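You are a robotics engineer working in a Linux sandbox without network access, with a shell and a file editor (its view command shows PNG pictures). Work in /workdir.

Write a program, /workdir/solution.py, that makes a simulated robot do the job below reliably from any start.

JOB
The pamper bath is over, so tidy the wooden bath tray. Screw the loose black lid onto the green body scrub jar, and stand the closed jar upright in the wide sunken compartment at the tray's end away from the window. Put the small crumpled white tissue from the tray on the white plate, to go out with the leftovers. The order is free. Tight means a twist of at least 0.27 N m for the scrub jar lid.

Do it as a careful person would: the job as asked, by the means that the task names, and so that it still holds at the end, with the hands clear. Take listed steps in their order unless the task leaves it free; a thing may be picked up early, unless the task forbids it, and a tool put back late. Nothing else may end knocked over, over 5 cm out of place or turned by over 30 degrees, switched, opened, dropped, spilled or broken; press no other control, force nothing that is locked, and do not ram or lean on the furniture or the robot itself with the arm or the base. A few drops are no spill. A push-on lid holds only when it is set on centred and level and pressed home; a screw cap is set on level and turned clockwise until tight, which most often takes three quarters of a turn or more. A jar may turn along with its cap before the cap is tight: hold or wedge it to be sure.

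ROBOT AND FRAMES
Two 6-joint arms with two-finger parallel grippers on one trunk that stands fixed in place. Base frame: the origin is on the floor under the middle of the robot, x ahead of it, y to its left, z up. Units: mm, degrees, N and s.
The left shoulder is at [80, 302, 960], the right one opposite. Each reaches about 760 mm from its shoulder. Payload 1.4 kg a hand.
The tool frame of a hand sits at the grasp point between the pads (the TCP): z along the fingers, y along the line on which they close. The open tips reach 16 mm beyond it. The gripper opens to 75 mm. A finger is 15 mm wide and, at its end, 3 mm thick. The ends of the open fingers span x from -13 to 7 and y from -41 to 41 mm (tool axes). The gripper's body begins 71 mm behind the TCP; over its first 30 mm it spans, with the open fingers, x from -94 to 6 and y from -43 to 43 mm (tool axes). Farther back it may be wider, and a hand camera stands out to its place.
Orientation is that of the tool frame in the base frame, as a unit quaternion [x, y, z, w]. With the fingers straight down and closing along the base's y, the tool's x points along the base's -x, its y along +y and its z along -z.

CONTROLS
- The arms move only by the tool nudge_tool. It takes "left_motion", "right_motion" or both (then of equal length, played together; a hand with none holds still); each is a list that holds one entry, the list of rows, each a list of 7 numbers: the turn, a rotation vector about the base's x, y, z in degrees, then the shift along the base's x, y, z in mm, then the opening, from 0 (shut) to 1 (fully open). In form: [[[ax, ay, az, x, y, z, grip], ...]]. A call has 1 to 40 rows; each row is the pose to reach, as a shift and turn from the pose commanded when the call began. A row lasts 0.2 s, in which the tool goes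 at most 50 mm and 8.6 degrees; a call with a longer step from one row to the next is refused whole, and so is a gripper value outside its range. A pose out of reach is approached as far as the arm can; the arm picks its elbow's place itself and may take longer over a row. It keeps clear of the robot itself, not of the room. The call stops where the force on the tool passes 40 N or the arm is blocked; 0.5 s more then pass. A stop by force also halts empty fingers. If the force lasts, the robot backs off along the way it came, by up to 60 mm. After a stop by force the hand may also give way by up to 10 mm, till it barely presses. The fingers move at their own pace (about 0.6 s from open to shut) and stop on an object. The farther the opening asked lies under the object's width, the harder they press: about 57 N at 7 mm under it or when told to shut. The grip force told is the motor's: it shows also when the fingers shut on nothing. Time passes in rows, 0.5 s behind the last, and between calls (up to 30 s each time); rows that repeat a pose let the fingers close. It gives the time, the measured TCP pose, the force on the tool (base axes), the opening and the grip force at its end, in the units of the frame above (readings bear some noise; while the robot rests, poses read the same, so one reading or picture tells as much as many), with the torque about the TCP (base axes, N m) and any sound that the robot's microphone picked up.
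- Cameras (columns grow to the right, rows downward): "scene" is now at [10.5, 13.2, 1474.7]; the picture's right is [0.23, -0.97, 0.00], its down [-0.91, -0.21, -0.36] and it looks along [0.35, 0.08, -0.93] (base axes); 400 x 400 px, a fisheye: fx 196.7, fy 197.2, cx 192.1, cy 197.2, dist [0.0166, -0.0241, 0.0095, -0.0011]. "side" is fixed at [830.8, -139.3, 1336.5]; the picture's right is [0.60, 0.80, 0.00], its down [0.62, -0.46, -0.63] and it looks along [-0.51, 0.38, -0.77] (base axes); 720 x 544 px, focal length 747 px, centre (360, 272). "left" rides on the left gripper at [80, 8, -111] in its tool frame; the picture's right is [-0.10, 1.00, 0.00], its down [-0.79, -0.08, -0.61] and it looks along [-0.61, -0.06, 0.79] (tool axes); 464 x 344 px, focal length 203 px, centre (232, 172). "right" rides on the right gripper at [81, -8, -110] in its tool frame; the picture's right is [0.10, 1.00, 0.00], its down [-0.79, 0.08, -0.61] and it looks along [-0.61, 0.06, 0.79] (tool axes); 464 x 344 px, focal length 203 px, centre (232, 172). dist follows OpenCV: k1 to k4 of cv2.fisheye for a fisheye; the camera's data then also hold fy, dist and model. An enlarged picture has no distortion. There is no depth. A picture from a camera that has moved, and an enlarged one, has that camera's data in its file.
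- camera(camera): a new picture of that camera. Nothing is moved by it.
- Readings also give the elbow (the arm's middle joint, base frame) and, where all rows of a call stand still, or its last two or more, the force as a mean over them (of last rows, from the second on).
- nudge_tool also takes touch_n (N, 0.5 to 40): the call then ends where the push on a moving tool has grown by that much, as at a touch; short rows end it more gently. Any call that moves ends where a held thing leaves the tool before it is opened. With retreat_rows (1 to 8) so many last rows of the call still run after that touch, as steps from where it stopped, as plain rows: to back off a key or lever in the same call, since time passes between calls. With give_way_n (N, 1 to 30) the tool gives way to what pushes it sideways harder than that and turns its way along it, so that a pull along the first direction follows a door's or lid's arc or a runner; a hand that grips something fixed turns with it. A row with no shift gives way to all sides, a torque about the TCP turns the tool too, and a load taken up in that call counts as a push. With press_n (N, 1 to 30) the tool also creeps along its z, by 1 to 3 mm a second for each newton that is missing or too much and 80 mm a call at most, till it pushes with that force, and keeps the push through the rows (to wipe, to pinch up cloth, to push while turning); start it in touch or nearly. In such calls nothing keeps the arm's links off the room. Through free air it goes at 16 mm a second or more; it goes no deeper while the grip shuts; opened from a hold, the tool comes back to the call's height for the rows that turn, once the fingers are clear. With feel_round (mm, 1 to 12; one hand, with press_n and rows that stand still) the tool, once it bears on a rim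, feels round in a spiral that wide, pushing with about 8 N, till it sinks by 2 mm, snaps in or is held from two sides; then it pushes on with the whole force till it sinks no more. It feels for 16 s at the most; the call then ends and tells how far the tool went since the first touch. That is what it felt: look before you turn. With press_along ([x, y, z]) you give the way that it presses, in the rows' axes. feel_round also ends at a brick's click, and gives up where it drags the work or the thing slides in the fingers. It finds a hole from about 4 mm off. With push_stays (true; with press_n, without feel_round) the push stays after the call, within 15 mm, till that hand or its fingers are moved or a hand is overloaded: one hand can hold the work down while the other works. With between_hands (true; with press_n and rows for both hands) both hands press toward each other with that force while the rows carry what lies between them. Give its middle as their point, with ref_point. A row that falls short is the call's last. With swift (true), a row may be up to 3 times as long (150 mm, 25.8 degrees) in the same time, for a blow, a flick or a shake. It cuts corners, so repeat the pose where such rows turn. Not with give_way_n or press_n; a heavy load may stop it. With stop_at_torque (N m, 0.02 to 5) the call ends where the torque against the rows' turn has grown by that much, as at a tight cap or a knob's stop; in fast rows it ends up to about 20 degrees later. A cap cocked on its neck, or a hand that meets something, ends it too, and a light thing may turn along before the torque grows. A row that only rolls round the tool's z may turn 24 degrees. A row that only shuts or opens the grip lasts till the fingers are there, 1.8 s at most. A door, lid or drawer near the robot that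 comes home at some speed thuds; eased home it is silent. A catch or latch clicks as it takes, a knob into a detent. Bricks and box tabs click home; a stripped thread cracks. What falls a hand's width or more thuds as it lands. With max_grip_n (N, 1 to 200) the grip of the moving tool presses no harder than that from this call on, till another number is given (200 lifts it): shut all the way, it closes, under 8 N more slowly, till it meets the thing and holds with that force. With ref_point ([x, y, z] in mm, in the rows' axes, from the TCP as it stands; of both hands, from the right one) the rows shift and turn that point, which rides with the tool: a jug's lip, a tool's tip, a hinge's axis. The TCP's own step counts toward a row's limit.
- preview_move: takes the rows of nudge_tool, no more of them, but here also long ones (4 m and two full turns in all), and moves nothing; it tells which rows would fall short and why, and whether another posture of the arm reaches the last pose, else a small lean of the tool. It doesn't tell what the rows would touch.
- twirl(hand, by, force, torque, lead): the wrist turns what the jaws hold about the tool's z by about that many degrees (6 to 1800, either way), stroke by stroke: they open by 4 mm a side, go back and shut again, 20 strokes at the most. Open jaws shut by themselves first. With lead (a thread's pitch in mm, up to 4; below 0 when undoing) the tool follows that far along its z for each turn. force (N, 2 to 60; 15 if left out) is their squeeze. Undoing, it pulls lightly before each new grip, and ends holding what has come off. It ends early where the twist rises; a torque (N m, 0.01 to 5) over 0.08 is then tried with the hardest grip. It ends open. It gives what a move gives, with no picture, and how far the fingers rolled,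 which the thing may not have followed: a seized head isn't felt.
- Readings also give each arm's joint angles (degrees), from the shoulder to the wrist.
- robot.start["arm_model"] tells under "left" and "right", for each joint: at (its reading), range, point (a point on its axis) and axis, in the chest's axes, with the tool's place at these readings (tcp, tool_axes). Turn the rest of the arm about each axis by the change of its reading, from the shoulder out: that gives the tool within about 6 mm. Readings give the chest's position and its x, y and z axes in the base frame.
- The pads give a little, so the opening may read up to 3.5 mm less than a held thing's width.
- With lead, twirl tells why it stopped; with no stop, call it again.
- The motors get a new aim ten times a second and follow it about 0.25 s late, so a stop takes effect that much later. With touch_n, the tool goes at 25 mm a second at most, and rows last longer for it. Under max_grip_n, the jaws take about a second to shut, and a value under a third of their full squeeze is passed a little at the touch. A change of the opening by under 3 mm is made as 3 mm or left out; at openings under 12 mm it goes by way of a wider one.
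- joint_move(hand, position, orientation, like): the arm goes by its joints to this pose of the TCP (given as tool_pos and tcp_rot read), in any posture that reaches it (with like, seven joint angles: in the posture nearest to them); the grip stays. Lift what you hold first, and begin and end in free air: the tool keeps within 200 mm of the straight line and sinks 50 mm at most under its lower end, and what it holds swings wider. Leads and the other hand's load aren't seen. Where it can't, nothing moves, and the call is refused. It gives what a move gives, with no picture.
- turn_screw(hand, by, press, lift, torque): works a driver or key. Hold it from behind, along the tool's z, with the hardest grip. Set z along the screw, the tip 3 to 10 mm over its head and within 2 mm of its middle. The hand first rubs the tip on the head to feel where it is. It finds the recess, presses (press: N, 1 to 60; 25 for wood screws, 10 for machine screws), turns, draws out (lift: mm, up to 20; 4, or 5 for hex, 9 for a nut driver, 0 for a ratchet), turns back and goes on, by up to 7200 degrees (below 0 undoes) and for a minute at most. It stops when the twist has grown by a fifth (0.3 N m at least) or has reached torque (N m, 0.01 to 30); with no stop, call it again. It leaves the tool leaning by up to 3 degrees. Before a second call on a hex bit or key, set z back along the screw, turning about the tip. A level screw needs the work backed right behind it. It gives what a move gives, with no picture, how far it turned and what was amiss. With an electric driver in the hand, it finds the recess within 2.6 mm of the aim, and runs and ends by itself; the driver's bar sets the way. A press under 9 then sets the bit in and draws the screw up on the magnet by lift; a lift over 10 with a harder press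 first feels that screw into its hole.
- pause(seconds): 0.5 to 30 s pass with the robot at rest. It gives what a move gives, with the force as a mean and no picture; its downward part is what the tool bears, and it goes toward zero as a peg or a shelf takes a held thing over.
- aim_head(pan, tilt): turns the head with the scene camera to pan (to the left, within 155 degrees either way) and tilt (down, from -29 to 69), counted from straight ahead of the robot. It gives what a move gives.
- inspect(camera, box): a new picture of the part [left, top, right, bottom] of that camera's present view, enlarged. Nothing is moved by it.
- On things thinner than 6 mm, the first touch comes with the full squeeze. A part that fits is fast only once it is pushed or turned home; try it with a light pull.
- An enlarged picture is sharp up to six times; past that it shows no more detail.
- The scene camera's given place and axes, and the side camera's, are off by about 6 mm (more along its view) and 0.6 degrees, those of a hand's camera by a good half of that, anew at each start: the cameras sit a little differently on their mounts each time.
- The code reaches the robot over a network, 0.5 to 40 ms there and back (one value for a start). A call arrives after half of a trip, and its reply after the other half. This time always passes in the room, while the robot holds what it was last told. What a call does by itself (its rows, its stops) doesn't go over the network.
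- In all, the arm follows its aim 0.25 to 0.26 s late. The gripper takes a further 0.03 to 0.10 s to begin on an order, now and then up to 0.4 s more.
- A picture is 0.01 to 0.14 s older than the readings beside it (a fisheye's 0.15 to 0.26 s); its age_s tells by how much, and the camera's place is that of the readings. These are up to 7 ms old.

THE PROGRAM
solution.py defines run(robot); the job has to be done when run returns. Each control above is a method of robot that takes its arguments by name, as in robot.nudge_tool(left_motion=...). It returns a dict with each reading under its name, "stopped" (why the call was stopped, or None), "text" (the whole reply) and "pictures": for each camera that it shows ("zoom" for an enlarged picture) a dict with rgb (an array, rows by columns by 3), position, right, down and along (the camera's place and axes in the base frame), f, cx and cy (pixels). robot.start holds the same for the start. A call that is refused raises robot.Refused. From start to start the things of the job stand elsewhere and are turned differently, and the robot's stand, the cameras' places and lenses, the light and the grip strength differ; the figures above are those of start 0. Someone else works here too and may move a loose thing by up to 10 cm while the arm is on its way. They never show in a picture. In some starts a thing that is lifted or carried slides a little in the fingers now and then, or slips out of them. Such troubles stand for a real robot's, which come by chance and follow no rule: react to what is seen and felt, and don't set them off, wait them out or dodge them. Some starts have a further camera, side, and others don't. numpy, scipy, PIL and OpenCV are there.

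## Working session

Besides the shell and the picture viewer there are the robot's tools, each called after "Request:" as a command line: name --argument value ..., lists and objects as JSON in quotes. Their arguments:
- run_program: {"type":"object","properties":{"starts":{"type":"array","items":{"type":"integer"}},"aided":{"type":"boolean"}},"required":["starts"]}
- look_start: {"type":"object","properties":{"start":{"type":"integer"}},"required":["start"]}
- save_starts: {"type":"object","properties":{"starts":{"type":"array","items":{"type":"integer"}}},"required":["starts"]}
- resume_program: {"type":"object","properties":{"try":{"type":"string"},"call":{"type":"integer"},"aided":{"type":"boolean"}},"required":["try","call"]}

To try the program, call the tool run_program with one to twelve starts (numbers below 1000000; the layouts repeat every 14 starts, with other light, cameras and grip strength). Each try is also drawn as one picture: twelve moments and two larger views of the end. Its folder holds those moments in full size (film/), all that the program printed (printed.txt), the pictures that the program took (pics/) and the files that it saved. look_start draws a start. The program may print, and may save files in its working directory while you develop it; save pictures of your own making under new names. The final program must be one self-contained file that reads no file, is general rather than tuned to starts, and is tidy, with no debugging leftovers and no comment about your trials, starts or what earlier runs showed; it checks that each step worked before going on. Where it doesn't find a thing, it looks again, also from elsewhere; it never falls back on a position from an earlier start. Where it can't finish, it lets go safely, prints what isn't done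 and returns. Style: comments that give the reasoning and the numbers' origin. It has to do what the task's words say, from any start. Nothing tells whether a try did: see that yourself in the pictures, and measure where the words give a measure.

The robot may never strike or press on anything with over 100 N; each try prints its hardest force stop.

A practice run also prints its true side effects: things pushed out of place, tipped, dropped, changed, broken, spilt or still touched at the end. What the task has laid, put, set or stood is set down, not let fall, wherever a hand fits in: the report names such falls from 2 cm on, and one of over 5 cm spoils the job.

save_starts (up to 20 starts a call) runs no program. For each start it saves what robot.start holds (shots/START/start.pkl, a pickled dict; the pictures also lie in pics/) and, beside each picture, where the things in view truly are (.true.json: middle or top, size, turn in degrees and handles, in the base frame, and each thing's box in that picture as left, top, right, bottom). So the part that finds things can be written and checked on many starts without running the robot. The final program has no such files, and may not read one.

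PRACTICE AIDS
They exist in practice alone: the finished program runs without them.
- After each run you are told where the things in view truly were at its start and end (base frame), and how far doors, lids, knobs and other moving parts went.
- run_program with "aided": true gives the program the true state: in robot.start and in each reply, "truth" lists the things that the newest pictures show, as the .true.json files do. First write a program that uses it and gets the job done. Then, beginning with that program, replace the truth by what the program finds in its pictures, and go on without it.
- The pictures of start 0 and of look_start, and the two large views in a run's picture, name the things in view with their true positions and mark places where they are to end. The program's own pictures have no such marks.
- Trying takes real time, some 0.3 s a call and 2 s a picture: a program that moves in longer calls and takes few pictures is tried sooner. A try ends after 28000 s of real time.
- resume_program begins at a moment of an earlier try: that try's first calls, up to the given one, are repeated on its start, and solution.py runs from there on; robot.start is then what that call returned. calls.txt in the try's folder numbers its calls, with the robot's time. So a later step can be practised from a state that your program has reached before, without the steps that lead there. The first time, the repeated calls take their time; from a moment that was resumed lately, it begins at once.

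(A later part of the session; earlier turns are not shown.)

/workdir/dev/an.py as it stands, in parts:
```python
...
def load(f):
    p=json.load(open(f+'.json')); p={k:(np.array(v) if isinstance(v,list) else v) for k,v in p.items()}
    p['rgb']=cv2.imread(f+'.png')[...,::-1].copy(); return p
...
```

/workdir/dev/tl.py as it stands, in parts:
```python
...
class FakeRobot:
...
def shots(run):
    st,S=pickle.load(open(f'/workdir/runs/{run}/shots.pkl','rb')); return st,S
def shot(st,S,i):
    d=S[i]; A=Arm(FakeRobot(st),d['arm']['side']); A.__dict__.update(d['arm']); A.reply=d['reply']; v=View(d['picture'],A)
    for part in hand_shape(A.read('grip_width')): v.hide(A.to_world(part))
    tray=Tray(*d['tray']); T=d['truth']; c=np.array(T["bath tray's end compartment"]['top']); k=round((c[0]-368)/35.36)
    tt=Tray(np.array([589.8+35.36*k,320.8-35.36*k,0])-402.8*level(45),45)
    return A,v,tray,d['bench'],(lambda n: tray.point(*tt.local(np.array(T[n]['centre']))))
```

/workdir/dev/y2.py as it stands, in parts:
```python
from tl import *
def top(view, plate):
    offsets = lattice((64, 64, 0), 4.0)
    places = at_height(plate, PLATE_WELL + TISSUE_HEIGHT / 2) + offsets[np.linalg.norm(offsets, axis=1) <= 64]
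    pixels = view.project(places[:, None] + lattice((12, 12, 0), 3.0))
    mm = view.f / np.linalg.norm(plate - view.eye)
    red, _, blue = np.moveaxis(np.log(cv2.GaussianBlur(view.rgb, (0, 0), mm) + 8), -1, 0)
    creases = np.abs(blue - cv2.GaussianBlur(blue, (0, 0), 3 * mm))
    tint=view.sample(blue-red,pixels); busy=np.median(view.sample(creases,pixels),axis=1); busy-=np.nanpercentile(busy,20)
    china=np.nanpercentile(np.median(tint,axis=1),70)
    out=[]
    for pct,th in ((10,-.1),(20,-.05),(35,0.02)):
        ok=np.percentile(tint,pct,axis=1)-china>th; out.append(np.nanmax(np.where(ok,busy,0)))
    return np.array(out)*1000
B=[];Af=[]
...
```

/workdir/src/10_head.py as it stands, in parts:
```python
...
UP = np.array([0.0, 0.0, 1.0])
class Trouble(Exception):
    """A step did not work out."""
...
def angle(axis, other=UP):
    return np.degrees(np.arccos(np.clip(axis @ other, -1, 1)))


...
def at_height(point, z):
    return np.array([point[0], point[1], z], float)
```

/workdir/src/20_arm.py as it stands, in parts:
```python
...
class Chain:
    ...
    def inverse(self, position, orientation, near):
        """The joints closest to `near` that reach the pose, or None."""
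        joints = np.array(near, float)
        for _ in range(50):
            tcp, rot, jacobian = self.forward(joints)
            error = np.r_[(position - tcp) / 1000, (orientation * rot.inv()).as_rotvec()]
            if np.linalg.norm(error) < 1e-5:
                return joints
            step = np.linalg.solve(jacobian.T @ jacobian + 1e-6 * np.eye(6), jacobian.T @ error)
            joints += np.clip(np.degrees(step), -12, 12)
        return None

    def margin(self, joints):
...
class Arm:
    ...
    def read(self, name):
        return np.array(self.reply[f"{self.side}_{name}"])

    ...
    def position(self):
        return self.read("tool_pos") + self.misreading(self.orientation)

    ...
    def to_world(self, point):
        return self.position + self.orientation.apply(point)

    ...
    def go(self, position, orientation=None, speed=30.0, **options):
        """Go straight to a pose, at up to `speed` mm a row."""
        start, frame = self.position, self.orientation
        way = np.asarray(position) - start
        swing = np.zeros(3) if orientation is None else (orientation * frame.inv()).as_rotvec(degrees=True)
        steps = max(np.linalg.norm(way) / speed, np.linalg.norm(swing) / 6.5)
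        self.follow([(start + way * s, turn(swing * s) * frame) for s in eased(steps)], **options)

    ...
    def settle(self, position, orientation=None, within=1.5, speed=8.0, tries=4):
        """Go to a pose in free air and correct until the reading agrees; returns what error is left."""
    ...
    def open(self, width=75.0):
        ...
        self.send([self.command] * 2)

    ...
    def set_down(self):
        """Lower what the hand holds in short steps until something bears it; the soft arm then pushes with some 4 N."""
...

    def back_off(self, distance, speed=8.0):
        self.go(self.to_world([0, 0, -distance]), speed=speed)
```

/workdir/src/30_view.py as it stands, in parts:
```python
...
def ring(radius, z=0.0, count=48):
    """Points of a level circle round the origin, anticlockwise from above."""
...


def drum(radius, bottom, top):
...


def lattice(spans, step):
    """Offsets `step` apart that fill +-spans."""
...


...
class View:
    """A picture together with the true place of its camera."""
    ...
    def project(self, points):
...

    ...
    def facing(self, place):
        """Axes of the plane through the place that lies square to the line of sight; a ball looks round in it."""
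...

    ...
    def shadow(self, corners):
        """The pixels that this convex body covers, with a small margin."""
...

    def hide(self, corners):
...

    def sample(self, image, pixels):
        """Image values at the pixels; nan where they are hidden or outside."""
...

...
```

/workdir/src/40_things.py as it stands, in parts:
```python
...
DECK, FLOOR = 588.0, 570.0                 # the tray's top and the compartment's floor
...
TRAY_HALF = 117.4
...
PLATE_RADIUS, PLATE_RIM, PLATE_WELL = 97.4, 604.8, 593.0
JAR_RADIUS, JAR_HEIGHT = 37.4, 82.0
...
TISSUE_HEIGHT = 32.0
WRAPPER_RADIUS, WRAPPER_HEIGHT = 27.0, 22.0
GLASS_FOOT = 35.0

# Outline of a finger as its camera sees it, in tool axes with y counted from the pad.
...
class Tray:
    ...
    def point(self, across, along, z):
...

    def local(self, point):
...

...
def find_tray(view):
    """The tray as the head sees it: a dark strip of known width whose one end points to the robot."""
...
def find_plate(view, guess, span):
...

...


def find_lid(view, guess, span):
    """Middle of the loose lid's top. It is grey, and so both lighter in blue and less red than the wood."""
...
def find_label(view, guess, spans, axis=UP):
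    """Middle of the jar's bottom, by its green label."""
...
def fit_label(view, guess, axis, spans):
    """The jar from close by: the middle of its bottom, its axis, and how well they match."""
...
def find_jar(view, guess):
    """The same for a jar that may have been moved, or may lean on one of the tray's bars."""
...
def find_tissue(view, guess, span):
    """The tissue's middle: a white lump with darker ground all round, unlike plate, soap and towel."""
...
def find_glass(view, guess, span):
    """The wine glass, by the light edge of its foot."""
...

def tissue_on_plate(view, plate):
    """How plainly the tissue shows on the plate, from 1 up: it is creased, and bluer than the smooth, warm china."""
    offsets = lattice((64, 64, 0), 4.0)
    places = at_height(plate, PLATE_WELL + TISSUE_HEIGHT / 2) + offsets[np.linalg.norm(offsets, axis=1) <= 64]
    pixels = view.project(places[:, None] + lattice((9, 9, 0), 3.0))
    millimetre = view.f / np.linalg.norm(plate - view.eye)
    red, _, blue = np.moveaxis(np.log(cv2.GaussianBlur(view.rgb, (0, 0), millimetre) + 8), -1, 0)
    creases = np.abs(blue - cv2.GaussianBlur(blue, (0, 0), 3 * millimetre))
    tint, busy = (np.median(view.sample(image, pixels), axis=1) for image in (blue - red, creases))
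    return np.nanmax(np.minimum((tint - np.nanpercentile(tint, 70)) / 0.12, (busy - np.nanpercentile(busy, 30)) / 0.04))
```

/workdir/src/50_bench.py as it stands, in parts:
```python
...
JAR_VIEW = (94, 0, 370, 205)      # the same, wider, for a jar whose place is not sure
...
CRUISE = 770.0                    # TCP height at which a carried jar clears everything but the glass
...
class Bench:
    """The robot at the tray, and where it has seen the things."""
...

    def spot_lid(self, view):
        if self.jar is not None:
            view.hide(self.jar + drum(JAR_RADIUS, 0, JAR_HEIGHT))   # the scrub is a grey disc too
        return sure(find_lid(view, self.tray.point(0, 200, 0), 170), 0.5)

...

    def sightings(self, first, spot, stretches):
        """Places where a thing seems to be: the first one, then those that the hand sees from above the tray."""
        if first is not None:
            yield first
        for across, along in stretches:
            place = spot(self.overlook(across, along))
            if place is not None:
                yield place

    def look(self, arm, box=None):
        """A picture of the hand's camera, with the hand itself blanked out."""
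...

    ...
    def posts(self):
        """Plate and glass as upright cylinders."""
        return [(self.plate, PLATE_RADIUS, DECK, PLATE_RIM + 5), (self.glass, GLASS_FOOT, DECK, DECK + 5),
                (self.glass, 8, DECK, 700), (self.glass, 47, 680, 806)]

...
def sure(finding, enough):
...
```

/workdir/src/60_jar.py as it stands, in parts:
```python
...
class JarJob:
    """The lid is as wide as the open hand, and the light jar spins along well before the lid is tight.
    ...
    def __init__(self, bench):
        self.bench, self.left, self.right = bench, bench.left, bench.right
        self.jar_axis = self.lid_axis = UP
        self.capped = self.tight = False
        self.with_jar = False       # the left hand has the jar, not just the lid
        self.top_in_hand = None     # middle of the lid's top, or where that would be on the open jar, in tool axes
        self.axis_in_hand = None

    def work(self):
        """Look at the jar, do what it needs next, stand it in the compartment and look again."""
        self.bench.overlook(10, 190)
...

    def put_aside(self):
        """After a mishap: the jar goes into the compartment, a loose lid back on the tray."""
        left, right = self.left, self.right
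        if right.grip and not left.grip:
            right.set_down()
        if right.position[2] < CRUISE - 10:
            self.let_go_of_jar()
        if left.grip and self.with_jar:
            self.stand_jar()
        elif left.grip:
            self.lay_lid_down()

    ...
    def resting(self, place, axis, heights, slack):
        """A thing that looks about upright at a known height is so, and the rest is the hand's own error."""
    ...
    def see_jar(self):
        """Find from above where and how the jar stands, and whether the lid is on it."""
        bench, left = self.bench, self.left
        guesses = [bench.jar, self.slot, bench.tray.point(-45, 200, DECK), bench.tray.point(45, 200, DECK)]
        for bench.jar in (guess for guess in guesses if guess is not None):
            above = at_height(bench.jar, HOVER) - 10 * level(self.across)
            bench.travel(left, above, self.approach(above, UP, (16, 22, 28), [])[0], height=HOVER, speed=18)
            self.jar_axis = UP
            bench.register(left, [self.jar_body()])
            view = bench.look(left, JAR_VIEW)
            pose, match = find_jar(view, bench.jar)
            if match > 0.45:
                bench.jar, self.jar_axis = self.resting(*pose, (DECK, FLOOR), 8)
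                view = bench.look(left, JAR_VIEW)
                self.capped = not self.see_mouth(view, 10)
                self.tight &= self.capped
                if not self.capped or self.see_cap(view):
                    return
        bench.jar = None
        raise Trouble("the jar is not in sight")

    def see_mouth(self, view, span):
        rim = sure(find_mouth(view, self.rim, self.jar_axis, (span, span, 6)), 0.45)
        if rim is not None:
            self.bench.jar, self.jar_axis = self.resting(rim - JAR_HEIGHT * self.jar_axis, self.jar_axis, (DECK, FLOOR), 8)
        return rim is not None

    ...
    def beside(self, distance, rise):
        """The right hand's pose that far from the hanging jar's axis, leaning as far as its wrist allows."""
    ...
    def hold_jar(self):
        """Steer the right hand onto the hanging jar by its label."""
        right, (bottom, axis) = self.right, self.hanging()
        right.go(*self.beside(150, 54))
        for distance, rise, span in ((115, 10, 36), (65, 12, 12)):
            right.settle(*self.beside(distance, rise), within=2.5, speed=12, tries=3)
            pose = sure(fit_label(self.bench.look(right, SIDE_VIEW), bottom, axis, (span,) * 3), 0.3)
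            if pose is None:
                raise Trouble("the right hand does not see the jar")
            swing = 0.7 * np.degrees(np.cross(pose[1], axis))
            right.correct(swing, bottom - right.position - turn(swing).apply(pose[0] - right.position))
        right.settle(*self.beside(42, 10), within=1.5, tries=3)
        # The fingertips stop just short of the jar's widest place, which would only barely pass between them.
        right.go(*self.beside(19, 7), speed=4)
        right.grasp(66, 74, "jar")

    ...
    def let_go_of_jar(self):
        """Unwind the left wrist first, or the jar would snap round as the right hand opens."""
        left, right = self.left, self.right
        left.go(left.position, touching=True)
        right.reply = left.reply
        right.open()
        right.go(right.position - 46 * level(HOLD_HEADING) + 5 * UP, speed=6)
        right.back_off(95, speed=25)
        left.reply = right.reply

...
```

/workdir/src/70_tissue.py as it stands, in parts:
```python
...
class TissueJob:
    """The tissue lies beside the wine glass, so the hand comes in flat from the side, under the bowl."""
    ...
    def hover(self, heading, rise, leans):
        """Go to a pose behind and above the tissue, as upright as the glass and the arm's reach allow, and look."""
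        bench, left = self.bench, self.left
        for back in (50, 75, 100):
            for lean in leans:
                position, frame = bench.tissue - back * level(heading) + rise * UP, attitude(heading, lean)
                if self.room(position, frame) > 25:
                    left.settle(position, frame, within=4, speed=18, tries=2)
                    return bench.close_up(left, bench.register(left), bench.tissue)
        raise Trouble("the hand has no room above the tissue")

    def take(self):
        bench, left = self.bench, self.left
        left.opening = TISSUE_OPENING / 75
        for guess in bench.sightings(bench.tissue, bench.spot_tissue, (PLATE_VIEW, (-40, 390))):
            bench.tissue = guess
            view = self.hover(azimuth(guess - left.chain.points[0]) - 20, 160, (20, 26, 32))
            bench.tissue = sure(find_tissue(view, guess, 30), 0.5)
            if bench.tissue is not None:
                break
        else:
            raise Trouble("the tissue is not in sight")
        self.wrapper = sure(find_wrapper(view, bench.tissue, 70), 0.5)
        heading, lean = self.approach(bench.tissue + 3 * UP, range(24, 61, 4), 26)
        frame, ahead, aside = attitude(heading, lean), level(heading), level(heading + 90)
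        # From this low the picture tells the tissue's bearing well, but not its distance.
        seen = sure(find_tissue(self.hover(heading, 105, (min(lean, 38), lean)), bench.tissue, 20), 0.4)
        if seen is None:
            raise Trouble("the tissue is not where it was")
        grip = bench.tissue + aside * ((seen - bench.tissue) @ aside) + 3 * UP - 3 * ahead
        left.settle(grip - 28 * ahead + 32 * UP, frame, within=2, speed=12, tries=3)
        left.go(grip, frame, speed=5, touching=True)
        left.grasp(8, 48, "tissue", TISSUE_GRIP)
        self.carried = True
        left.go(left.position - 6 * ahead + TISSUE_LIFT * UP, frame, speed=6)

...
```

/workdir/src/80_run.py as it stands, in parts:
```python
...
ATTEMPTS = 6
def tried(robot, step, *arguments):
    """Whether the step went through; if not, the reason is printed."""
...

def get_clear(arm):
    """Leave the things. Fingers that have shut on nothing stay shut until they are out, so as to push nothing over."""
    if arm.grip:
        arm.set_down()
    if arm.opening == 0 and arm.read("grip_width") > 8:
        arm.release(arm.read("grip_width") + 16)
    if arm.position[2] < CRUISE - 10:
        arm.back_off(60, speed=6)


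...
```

```bash
cd /workdir && cat > dev/ed.py <<'E'
def sub(p, old, new, count=1):
    p='/workdir/src/'+p; s=open(p).read(); assert old in s, (p, old); open(p,'w').write(s.replace(old,new,count))
def between(p, a, b, new):
    p='/workdir/src/'+p; s=open(p).read(); i=s.index(a); j=s.index(b,i) if b else len(s); open(p,'w').write(s[:i]+new+s[j:])
E
cd dev && python3 - <<'E'
from ed import *
between('40_things.py','def tissue_on_plate',None,'''def tissue_on_plate(view, plate):
    """How plainly the tissue shows on the plate, from 1 up: as a creased patch with none of the food's warm colours."""
    offsets = lattice((64, 64, 0), 4.0)
    places = at_height(plate, PLATE_WELL + TISSUE_HEIGHT / 2) + offsets[np.linalg.norm(offsets, axis=1) <= 64]
    pixels = view.project(places[:, None] + lattice((12, 12, 0), 3.0))
    millimetre = view.f / np.linalg.norm(plate - view.eye)
    red, _, blue = np.moveaxis(np.log(cv2.GaussianBlur(view.rgb, (0, 0), millimetre) + 8), -1, 0)
    tints = view.sample(blue - red, pixels)
    white = np.percentile(tints, 10, axis=1) > np.nanpercentile(tints, 70) - 0.12
    creases = np.median(view.sample(np.abs(blue - cv2.GaussianBlur(blue, (0, 0), 3 * millimetre)), pixels), axis=1)
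    # Grain and shadows ripple the china's brightness by up to 2 %, creases that of paper by 6 % and more.
    return np.where(white, creases - np.nanpercentile(creases, 20), 0).max() / 0.038
''')
between('50_bench.py','    def spot_lid(','    def sightings','''    def only_wood(self, view):
        """Blank out all but the tray's free top; the things on and round it have grey and white patches of their own."""
        view.clear *= view.shadow(np.array([self.tray.point(across, along, z) for across in (-TRAY_HALF, TRAY_HALF)
                                            for along in (0, 610) for z in (DECK, DECK + TISSUE_HEIGHT)]))
        view.hide(self.plate + ring(PLATE_RADIUS - 8))
        view.hide(at_height(self.glass, 0) + drum(*GLASS_BOWL))
        if self.jar is not None:
            view.hide(self.jar + drum(JAR_RADIUS, 0, JAR_HEIGHT))
        return view

    def spot_lid(self, view):
        return sure(find_lid(self.only_wood(view), self.tray.point(0, 200, 0), 170), 0.5)

    def spot_tissue(self, view):
        return sure(find_tissue(self.only_wood(view), self.tray.point(0, 420, 0), 200), 0.55)

''')
sub('50_bench.py','(self.glass, 8, DECK, 700), (self.glass, 47, 680, 806)]','(self.glass, 8, DECK, 700), (self.glass, *GLASS_BOWL)]')
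sub('40_things.py','GLASS_FOOT = 35.0\n','GLASS_FOOT, GLASS_BOWL = 35.0, (47.0, 680.0, 806.0)   # radius; radius, bottom and top\n')
p='60_jar.py'
sub(p,'''        self.axis_in_hand = None

''','''        self.axis_in_hand = None
        self.way_in = []            # poses through which the right hand has come up to the jar

''')
sub(p,'''        if right.position[2] < CRUISE - 10:
            self.let_go''','''        if self.way_in:
            self.let_go''')
sub(p,'''            pose, match = find_jar(view, bench.jar)
            if match > 0.45:
                bench.jar, self.jar_axis = self.resting(*pose, (DECK, FLOOR), 8)
                view = bench.look(left, JAR_VIEW)
''','''            (bottom, axis), match = find_jar(view, bench.jar)
            if match > 0.35:
                bench.jar, self.jar_axis = bottom, axis if angle(axis) > 8 else UP
''')
sub(p,'(span, span, 6)), 0.45)','(span, span, 8)), 0.45)')
between(p,'        right.go(*self.beside(150, 54))','            pose = sure(fit_label(self.bench.look(right','''        self.way_in = [self.beside(150, 54)]
        right.go(*self.way_in[0])
        for distance, rise, span in ((115, 10, 36), (65, 12, 12)):
            self.way_in.append(self.beside(distance, rise))
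            right.settle(*self.way_in[-1], within=2.5, speed=12, tries=3)
''')
between(p,'        right.go(right.position - 46','        left.reply = right.reply','''        while self.way_in:
            right.go(*self.way_in[-1], speed=6 if len(self.way_in) > 2 else 20)
            self.way_in.pop()
''')
p='70_tissue.py'
sub(p,'''        raise Trouble("the hand has no room above the tissue")
''','''        return None
''')
sub(p,'''allow, and look."""''','''allow, and look.

        Returns None where there is no room for that.
        """''')
sub(p,'''            bench.tissue = sure(find_tissue(view, guess, 30), 0.5)
''','''            bench.tissue = view and sure(find_tissue(view, guess, 30), 0.5)
''')
sub(p,'''        seen = sure(find_tissue(self.hover(heading, 105, (min(lean, 38), lean)), bench.tissue, 20), 0.4)
''','''        view = self.hover(heading, 105, (min(lean, 38), lean))
        seen = view and sure(find_tissue(view, bench.tissue, 20), 0.4)
''')
sub(p,'''    def put_aside(self):
        if self.left.grip:
            self.left.set_down()
''','''    def put_aside(self):
        """After a mishap the tissue may be set down wherever it is."""
''')
between('80_run.py','def get_clear',None,'''def recover(robot, bench, job):
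    """Put down what the hands hold, at its place or else where they are, and take them away from it."""
    if not tried(robot, job.put_aside):
        tried(robot, job.put_aside)   # a slip on the way changes what is left to do
    for arm in (bench.right, bench.left):
        if arm.grip:
            tried(robot, arm.set_down)
        # Fingers that have shut on nothing stay shut until they are out, so as to push nothing over.
        if arm.opening == 0 and arm.read("grip_width") > 8:
            tried(robot, arm.release, arm.read("grip_width") + 16)
    if bench.left.position[2] < CRUISE - 10:
        tried(robot, bench.left.back_off, 60)


def run(robot):
    bench = Bench(robot)
    for job in (JarJob(bench), TissueJob(bench)):
        for _ in range(ATTEMPTS):
            if tried(robot, attempt, bench, job):
                print(f"Done: {job.name}.")
                break
            recover(robot, bench, job)
        else:
            print(f"Not done: {job.name}.")
    for arm in (bench.right, bench.left):
        tried(robot, bench.park, arm)
''')
sub('20_arm.py','''    def back_off(self, distance, speed=8.0):
        self.go(self.to_world([0, 0, -distance]), speed=speed)''','''    def back_off(self, distance):
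        self.go(self.to_world([0, 0, -distance]), speed=6)''')
E
cat > y3.py <<'E'
from tl import *
import json
# head finders on the survey pictures of earlier runs
for d in sorted(glob.glob('/workdir/runs/039_start*')+glob.glob('/workdir/runs/040_start*')):
    st,S=shots(d.split('/')[-1]); B=Bench(FakeRobot(st)); out=[]
    fs=[f for f in sorted(glob.glob(d+'/pics/*zoom.json')) if json.load(open(f))['position'][2]>1300]
    for f in (fs[0],fs[-1]):
        pic=json.load(open(f)); pic['rgb']=cv2.imread(f[:-4]+'png')[...,::-1]; v=View(pic)
        B.tray=tray=find_tray(v)[0]; B.plate=find_plate(v,tray.point(0,350,0),200)[0]; B.glass=find_glass(v,tray.point(0,500,0),120)[0]
        B.jar,mj=find_label(v,tray.point(0,200,DECK),(170,170,0)); B.only_wood(v)
        for p,m in ((B.jar,mj),find_lid(v,tray.point(0,200,0),170),find_tissue(v,tray.point(0,420,0),200)): out.append(f"{tray.local(p)[:2].round().astype(int)} {m:.2f}")
        out.append('||')
    print(d.split('/')[-1][4:].ljust(12),*out)
E
python3 y3.py; sed -i 's/^def top(view, plate):/def top(view, plate):\n    return np.array([tissue_on_plate(view,plate)*100])/' y2.py; python3 y2.py 2>&1 | tr '\n' ';'
```

```text
start1       [-45 177] 0.57 [ 49 199] 0.82 [-80 487] 0.78 || [ 2 84] 0.38 [140 206] 0.49 [ 80 544] 0.60 ||
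start10      [-47 177] 0.62 [ 50 197] 0.82 [-79 483] 0.84 || [-2 92] 0.50 [139 251] 0.53 [ 75 540] 0.63 ||
start11      [-70 178] 0.55 [ 50 200] 0.85 [-79 489] 0.83 || [-5 86] 0.42 [139 202] 0.57 [ 75 546] 0.62 ||
start2       [-61 176] 0.57 [ 48 197] 0.84 [-78 483] 0.80 || [-3 87] 0.36 [139 200] 0.52 [ 78 537] 0.62 ||
start3       [-41 193] 0.64 [ 49 198] 0.82 [-78 487] 0.83 || [ 0 87] 0.40 [137 201] 0.57 [ 72 544] 0.61 ||
start34      [-45 202] 0.64 [ 49 198] 0.83 [-79 486] 0.86 || [ 0 83] 0.43 [138 198] 0.53 [ 72 542] 0.64 ||
start4       [-59 180] 0.57 [ 52 202] 0.85 [-79 491] 0.81 || [ 0 89] 0.49 [142 207] 0.54 [ 72 548] 0.61 ||
start5       [-67 195] 0.51 [ 50 198] 0.85 [-79 484] 0.85 || [-1 86] 0.41 [ 17 261] 0.35 [ 73 541] 0.66 ||
start6       [-46 202] 0.69 [ 50 201] 0.81 [-80 492] 0.85 || [ 2 91] 0.45 [140 203] 0.54 [ 76 550] 0.60 ||
start7       [-52 190] 0.58 [ 50 198] 0.84 [-79 484] 0.79 || [-1 85] 0.34 [139 201] 0.50 [ 79 538] 0.63 ||
start8       [-44 209] 0.61 [ 50 200] 0.83 [-79 487] 0.81 || [ 0 85] 0.51 [141 253] 0.50 [ 73 544] 0.63 ||
start9       [-49 182] 0.52 [ 49 197] 0.82 [-78 484] 0.81 || [-1 87] 0.34 [139 198] 0.55 [ 79 540] 0.59 ||
start100921  [-49 184] 0.58 [ 51 202] 0.77 [-80 496] 0.76 || [ 0 85] 0.47 [142 206] 0.49 [ 82 552] 0.58 ||
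start1012    [-58 178] 0.59 [ 51 200] 0.82 [-80 491] 0.79 || [ 0 90] 0.41 [138 201] 0.55 [ 77 546] 0.61 ||
start2113    [-59 181] 0.58 [ 51 202] 0.82 [-80 492] 0.79 || [ 6 81] 0.45 [142 204] 0.49 [ 81 549] 0.60 ||
start3214    [-43 208] 0.63 [ 50 200] 0.83 [-78 491] 0.82 || [-3 86] 0.46 [141 206] 0.56 [ 80 546] 0.60 ||
start4315    [-42 192] 0.62 [ 49 197] 0.79 [-79 483] 0.80 || [-42 192] 0.62 [ 49 197] 0.79 [-79 483] 0.80 ||
start5416    [-39 177] 0.58 [ 48 197] 0.79 [-79 481] 0.77 || [-2 85] 0.44 [138 236] 0.46 [ 73 536] 0.58 ||
start6517    [-52 192] 0.59 [ 52 203] 0.84 [-80 494] 0.82 || [ 5 83] 0.40 [143 205] 0.51 [ 83 551] 0.61 ||
start70618   [-61 177] 0.48 [ 49 200] 0.74 [-79 490] 0.76 || [ 5 84] 0.38 [141 205] 0.49 [ 81 546] 0.58 ||
start80719   [-50 181] 0.48 [ 49 197] 0.85 [-79 482] 0.82 || [-1 87] 0.32 [139 201] 0.53 [ 78 539] 0.63 ||
start90820   [-62 176] 0.57 [ 49 197] 0.85 [-80 483] 0.82 || [-2 87] 0.35 [139 238] 0.49 [ 78 538] 0.62 ||
before [35.8] [22.8] after [164.7] [215.6];041_start4315 27 [27.];041_start4315 28 [46.8];041_start4315 34 [297.7];041_start4315 35 [221.6];041_start4315 36 [327.6];041_start4315 38 [299.8];041_start10 27 [23.5];041_start10 28 [23.9];041_start10 30 [32.9];
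```

```bash
cd /workdir/dev && cat > y4.py <<'E'
from tl import *
import json
def rip(view,place):
    mm = view.f / np.linalg.norm(place - view.eye)
    blue=np.log(cv2.GaussianBlur(view.rgb[...,2], (0, 0), mm) + 8)
    return np.nanmedian(view.sample(np.abs(blue - cv2.GaussianBlur(blue, (0, 0), 3 * mm)), view.project(place+lattice((9,9,0),3.)@view.facing(place))))*1000
R=[]
for d in sorted(glob.glob('/workdir/runs/039_start*')+glob.glob('/workdir/runs/040_start*')):
    if '4315' in d: continue
    st,S=shots(d.split('/')[-1]); B=Bench(FakeRobot(st)); out=[]
    fs=[f for f in sorted(glob.glob(d+'/pics/*zoom.json')) if json.load(open(f))['position'][2]>1300]
    for f in (fs[0],fs[-1]):
        pic=json.load(open(f)); pic['rgb']=cv2.imread(f[:-4]+'png')[...,::-1]; v=View(pic)
        B.tray=tray=find_tray(v)[0]; B.plate=find_plate(v,tray.point(0,350,0),200)[0]; B.glass=find_glass(v,tray.point(0,500,0),120)[0]
        B.only_wood(v); p,m=find_tissue(v,tray.point(0,420,0),200); out.append(rip(v,p))
    for i in (19,21):
        A,v,tray,b,tru=shot(st,S,i); p,m=find_tissue(v,b['tissue'],30); out+=[rip(v,p),m*100]
    R.append(out)
R=np.array(R); print('head true, head soap, hand1 rip, m, hand2 rip, m'); print(R.min(0),R.mean(0),R.max(0),sep='\n')
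for run,I in (('041_start4315',(28,34,36)),('041_start10',(28,30))):
    st,S=shots(run)
    for i in I:
        A,v,tray,b,tru=shot(st,S,i); B=Bench(FakeRobot(st)); B.__dict__.update(b); B.tray=tray; B.only_wood(v); p,m=find_tissue(v,tray.point(0,420,0),200); q,m2=find_lid(v,tray.point(0,200,0),170)
        print(run,i,tray.local(p),round(m,2),round(rip(v,p)),'lid',tray.local(q),round(m2,2))
E
python3 y4.py 2>/dev/null
```

```text
head true, head soap, hand1 rip, m, hand2 rip, m
[ 75.7  17.4 105.2  71.7  88.4  65.9]
[107.3  21.7 135.6  76.1 122.   70.5]
[137.3  30.1 160.4  79.7 157.   79. ]
041_start4315 28 [-77.2 488.4 604. ] 0.77 101 lid [-108.7  220.6  602. ] 0.38
041_start4315 34 [ 73.3 526.  604. ] 0.65 22 lid [134.  202.5 602. ] 0.73
041_start4315 36 [ 73.5 525.5 604. ] 0.63 47 lid [-114.3  210.6  602. ] 0.47
041_start10 28 [-68.2 489.4 604. ] 0.8 113 lid [-113.5  188.7  602. ] 0.42
041_start10 30 [-70.8 488.4 604. ] 0.81 93 lid [-113.6  172.4  602. ] 0.42
```

```bash
cd /workdir; ls; cat build; wc -l src/*
```

```text
__pycache__
build
dev
m_scene.png
mk
mont.py
pics
runs
shots
solution.py
src
start0
tools_truth.py
v.png
v2.png
#!/bin/bash
# ./build -> final program; ./build rN -> development run with dev/dbg.py + dev/rN.py
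cd /workdir
if [ -z "$1" ]; then cat src/*.py > solution.py; else cat src/*.py dev/dbg.py dev/$1.py > solution.py; fi
python3 -m py_compile solution.py && wc -l solution.py
   46 src/10_head.py
  240 src/20_arm.py
  139 src/30_view.py
  299 src/40_things.py
  195 src/50_bench.py
  415 src/60_jar.py
  116 src/70_tissue.py
   48 src/80_run.py
 1498 total
```

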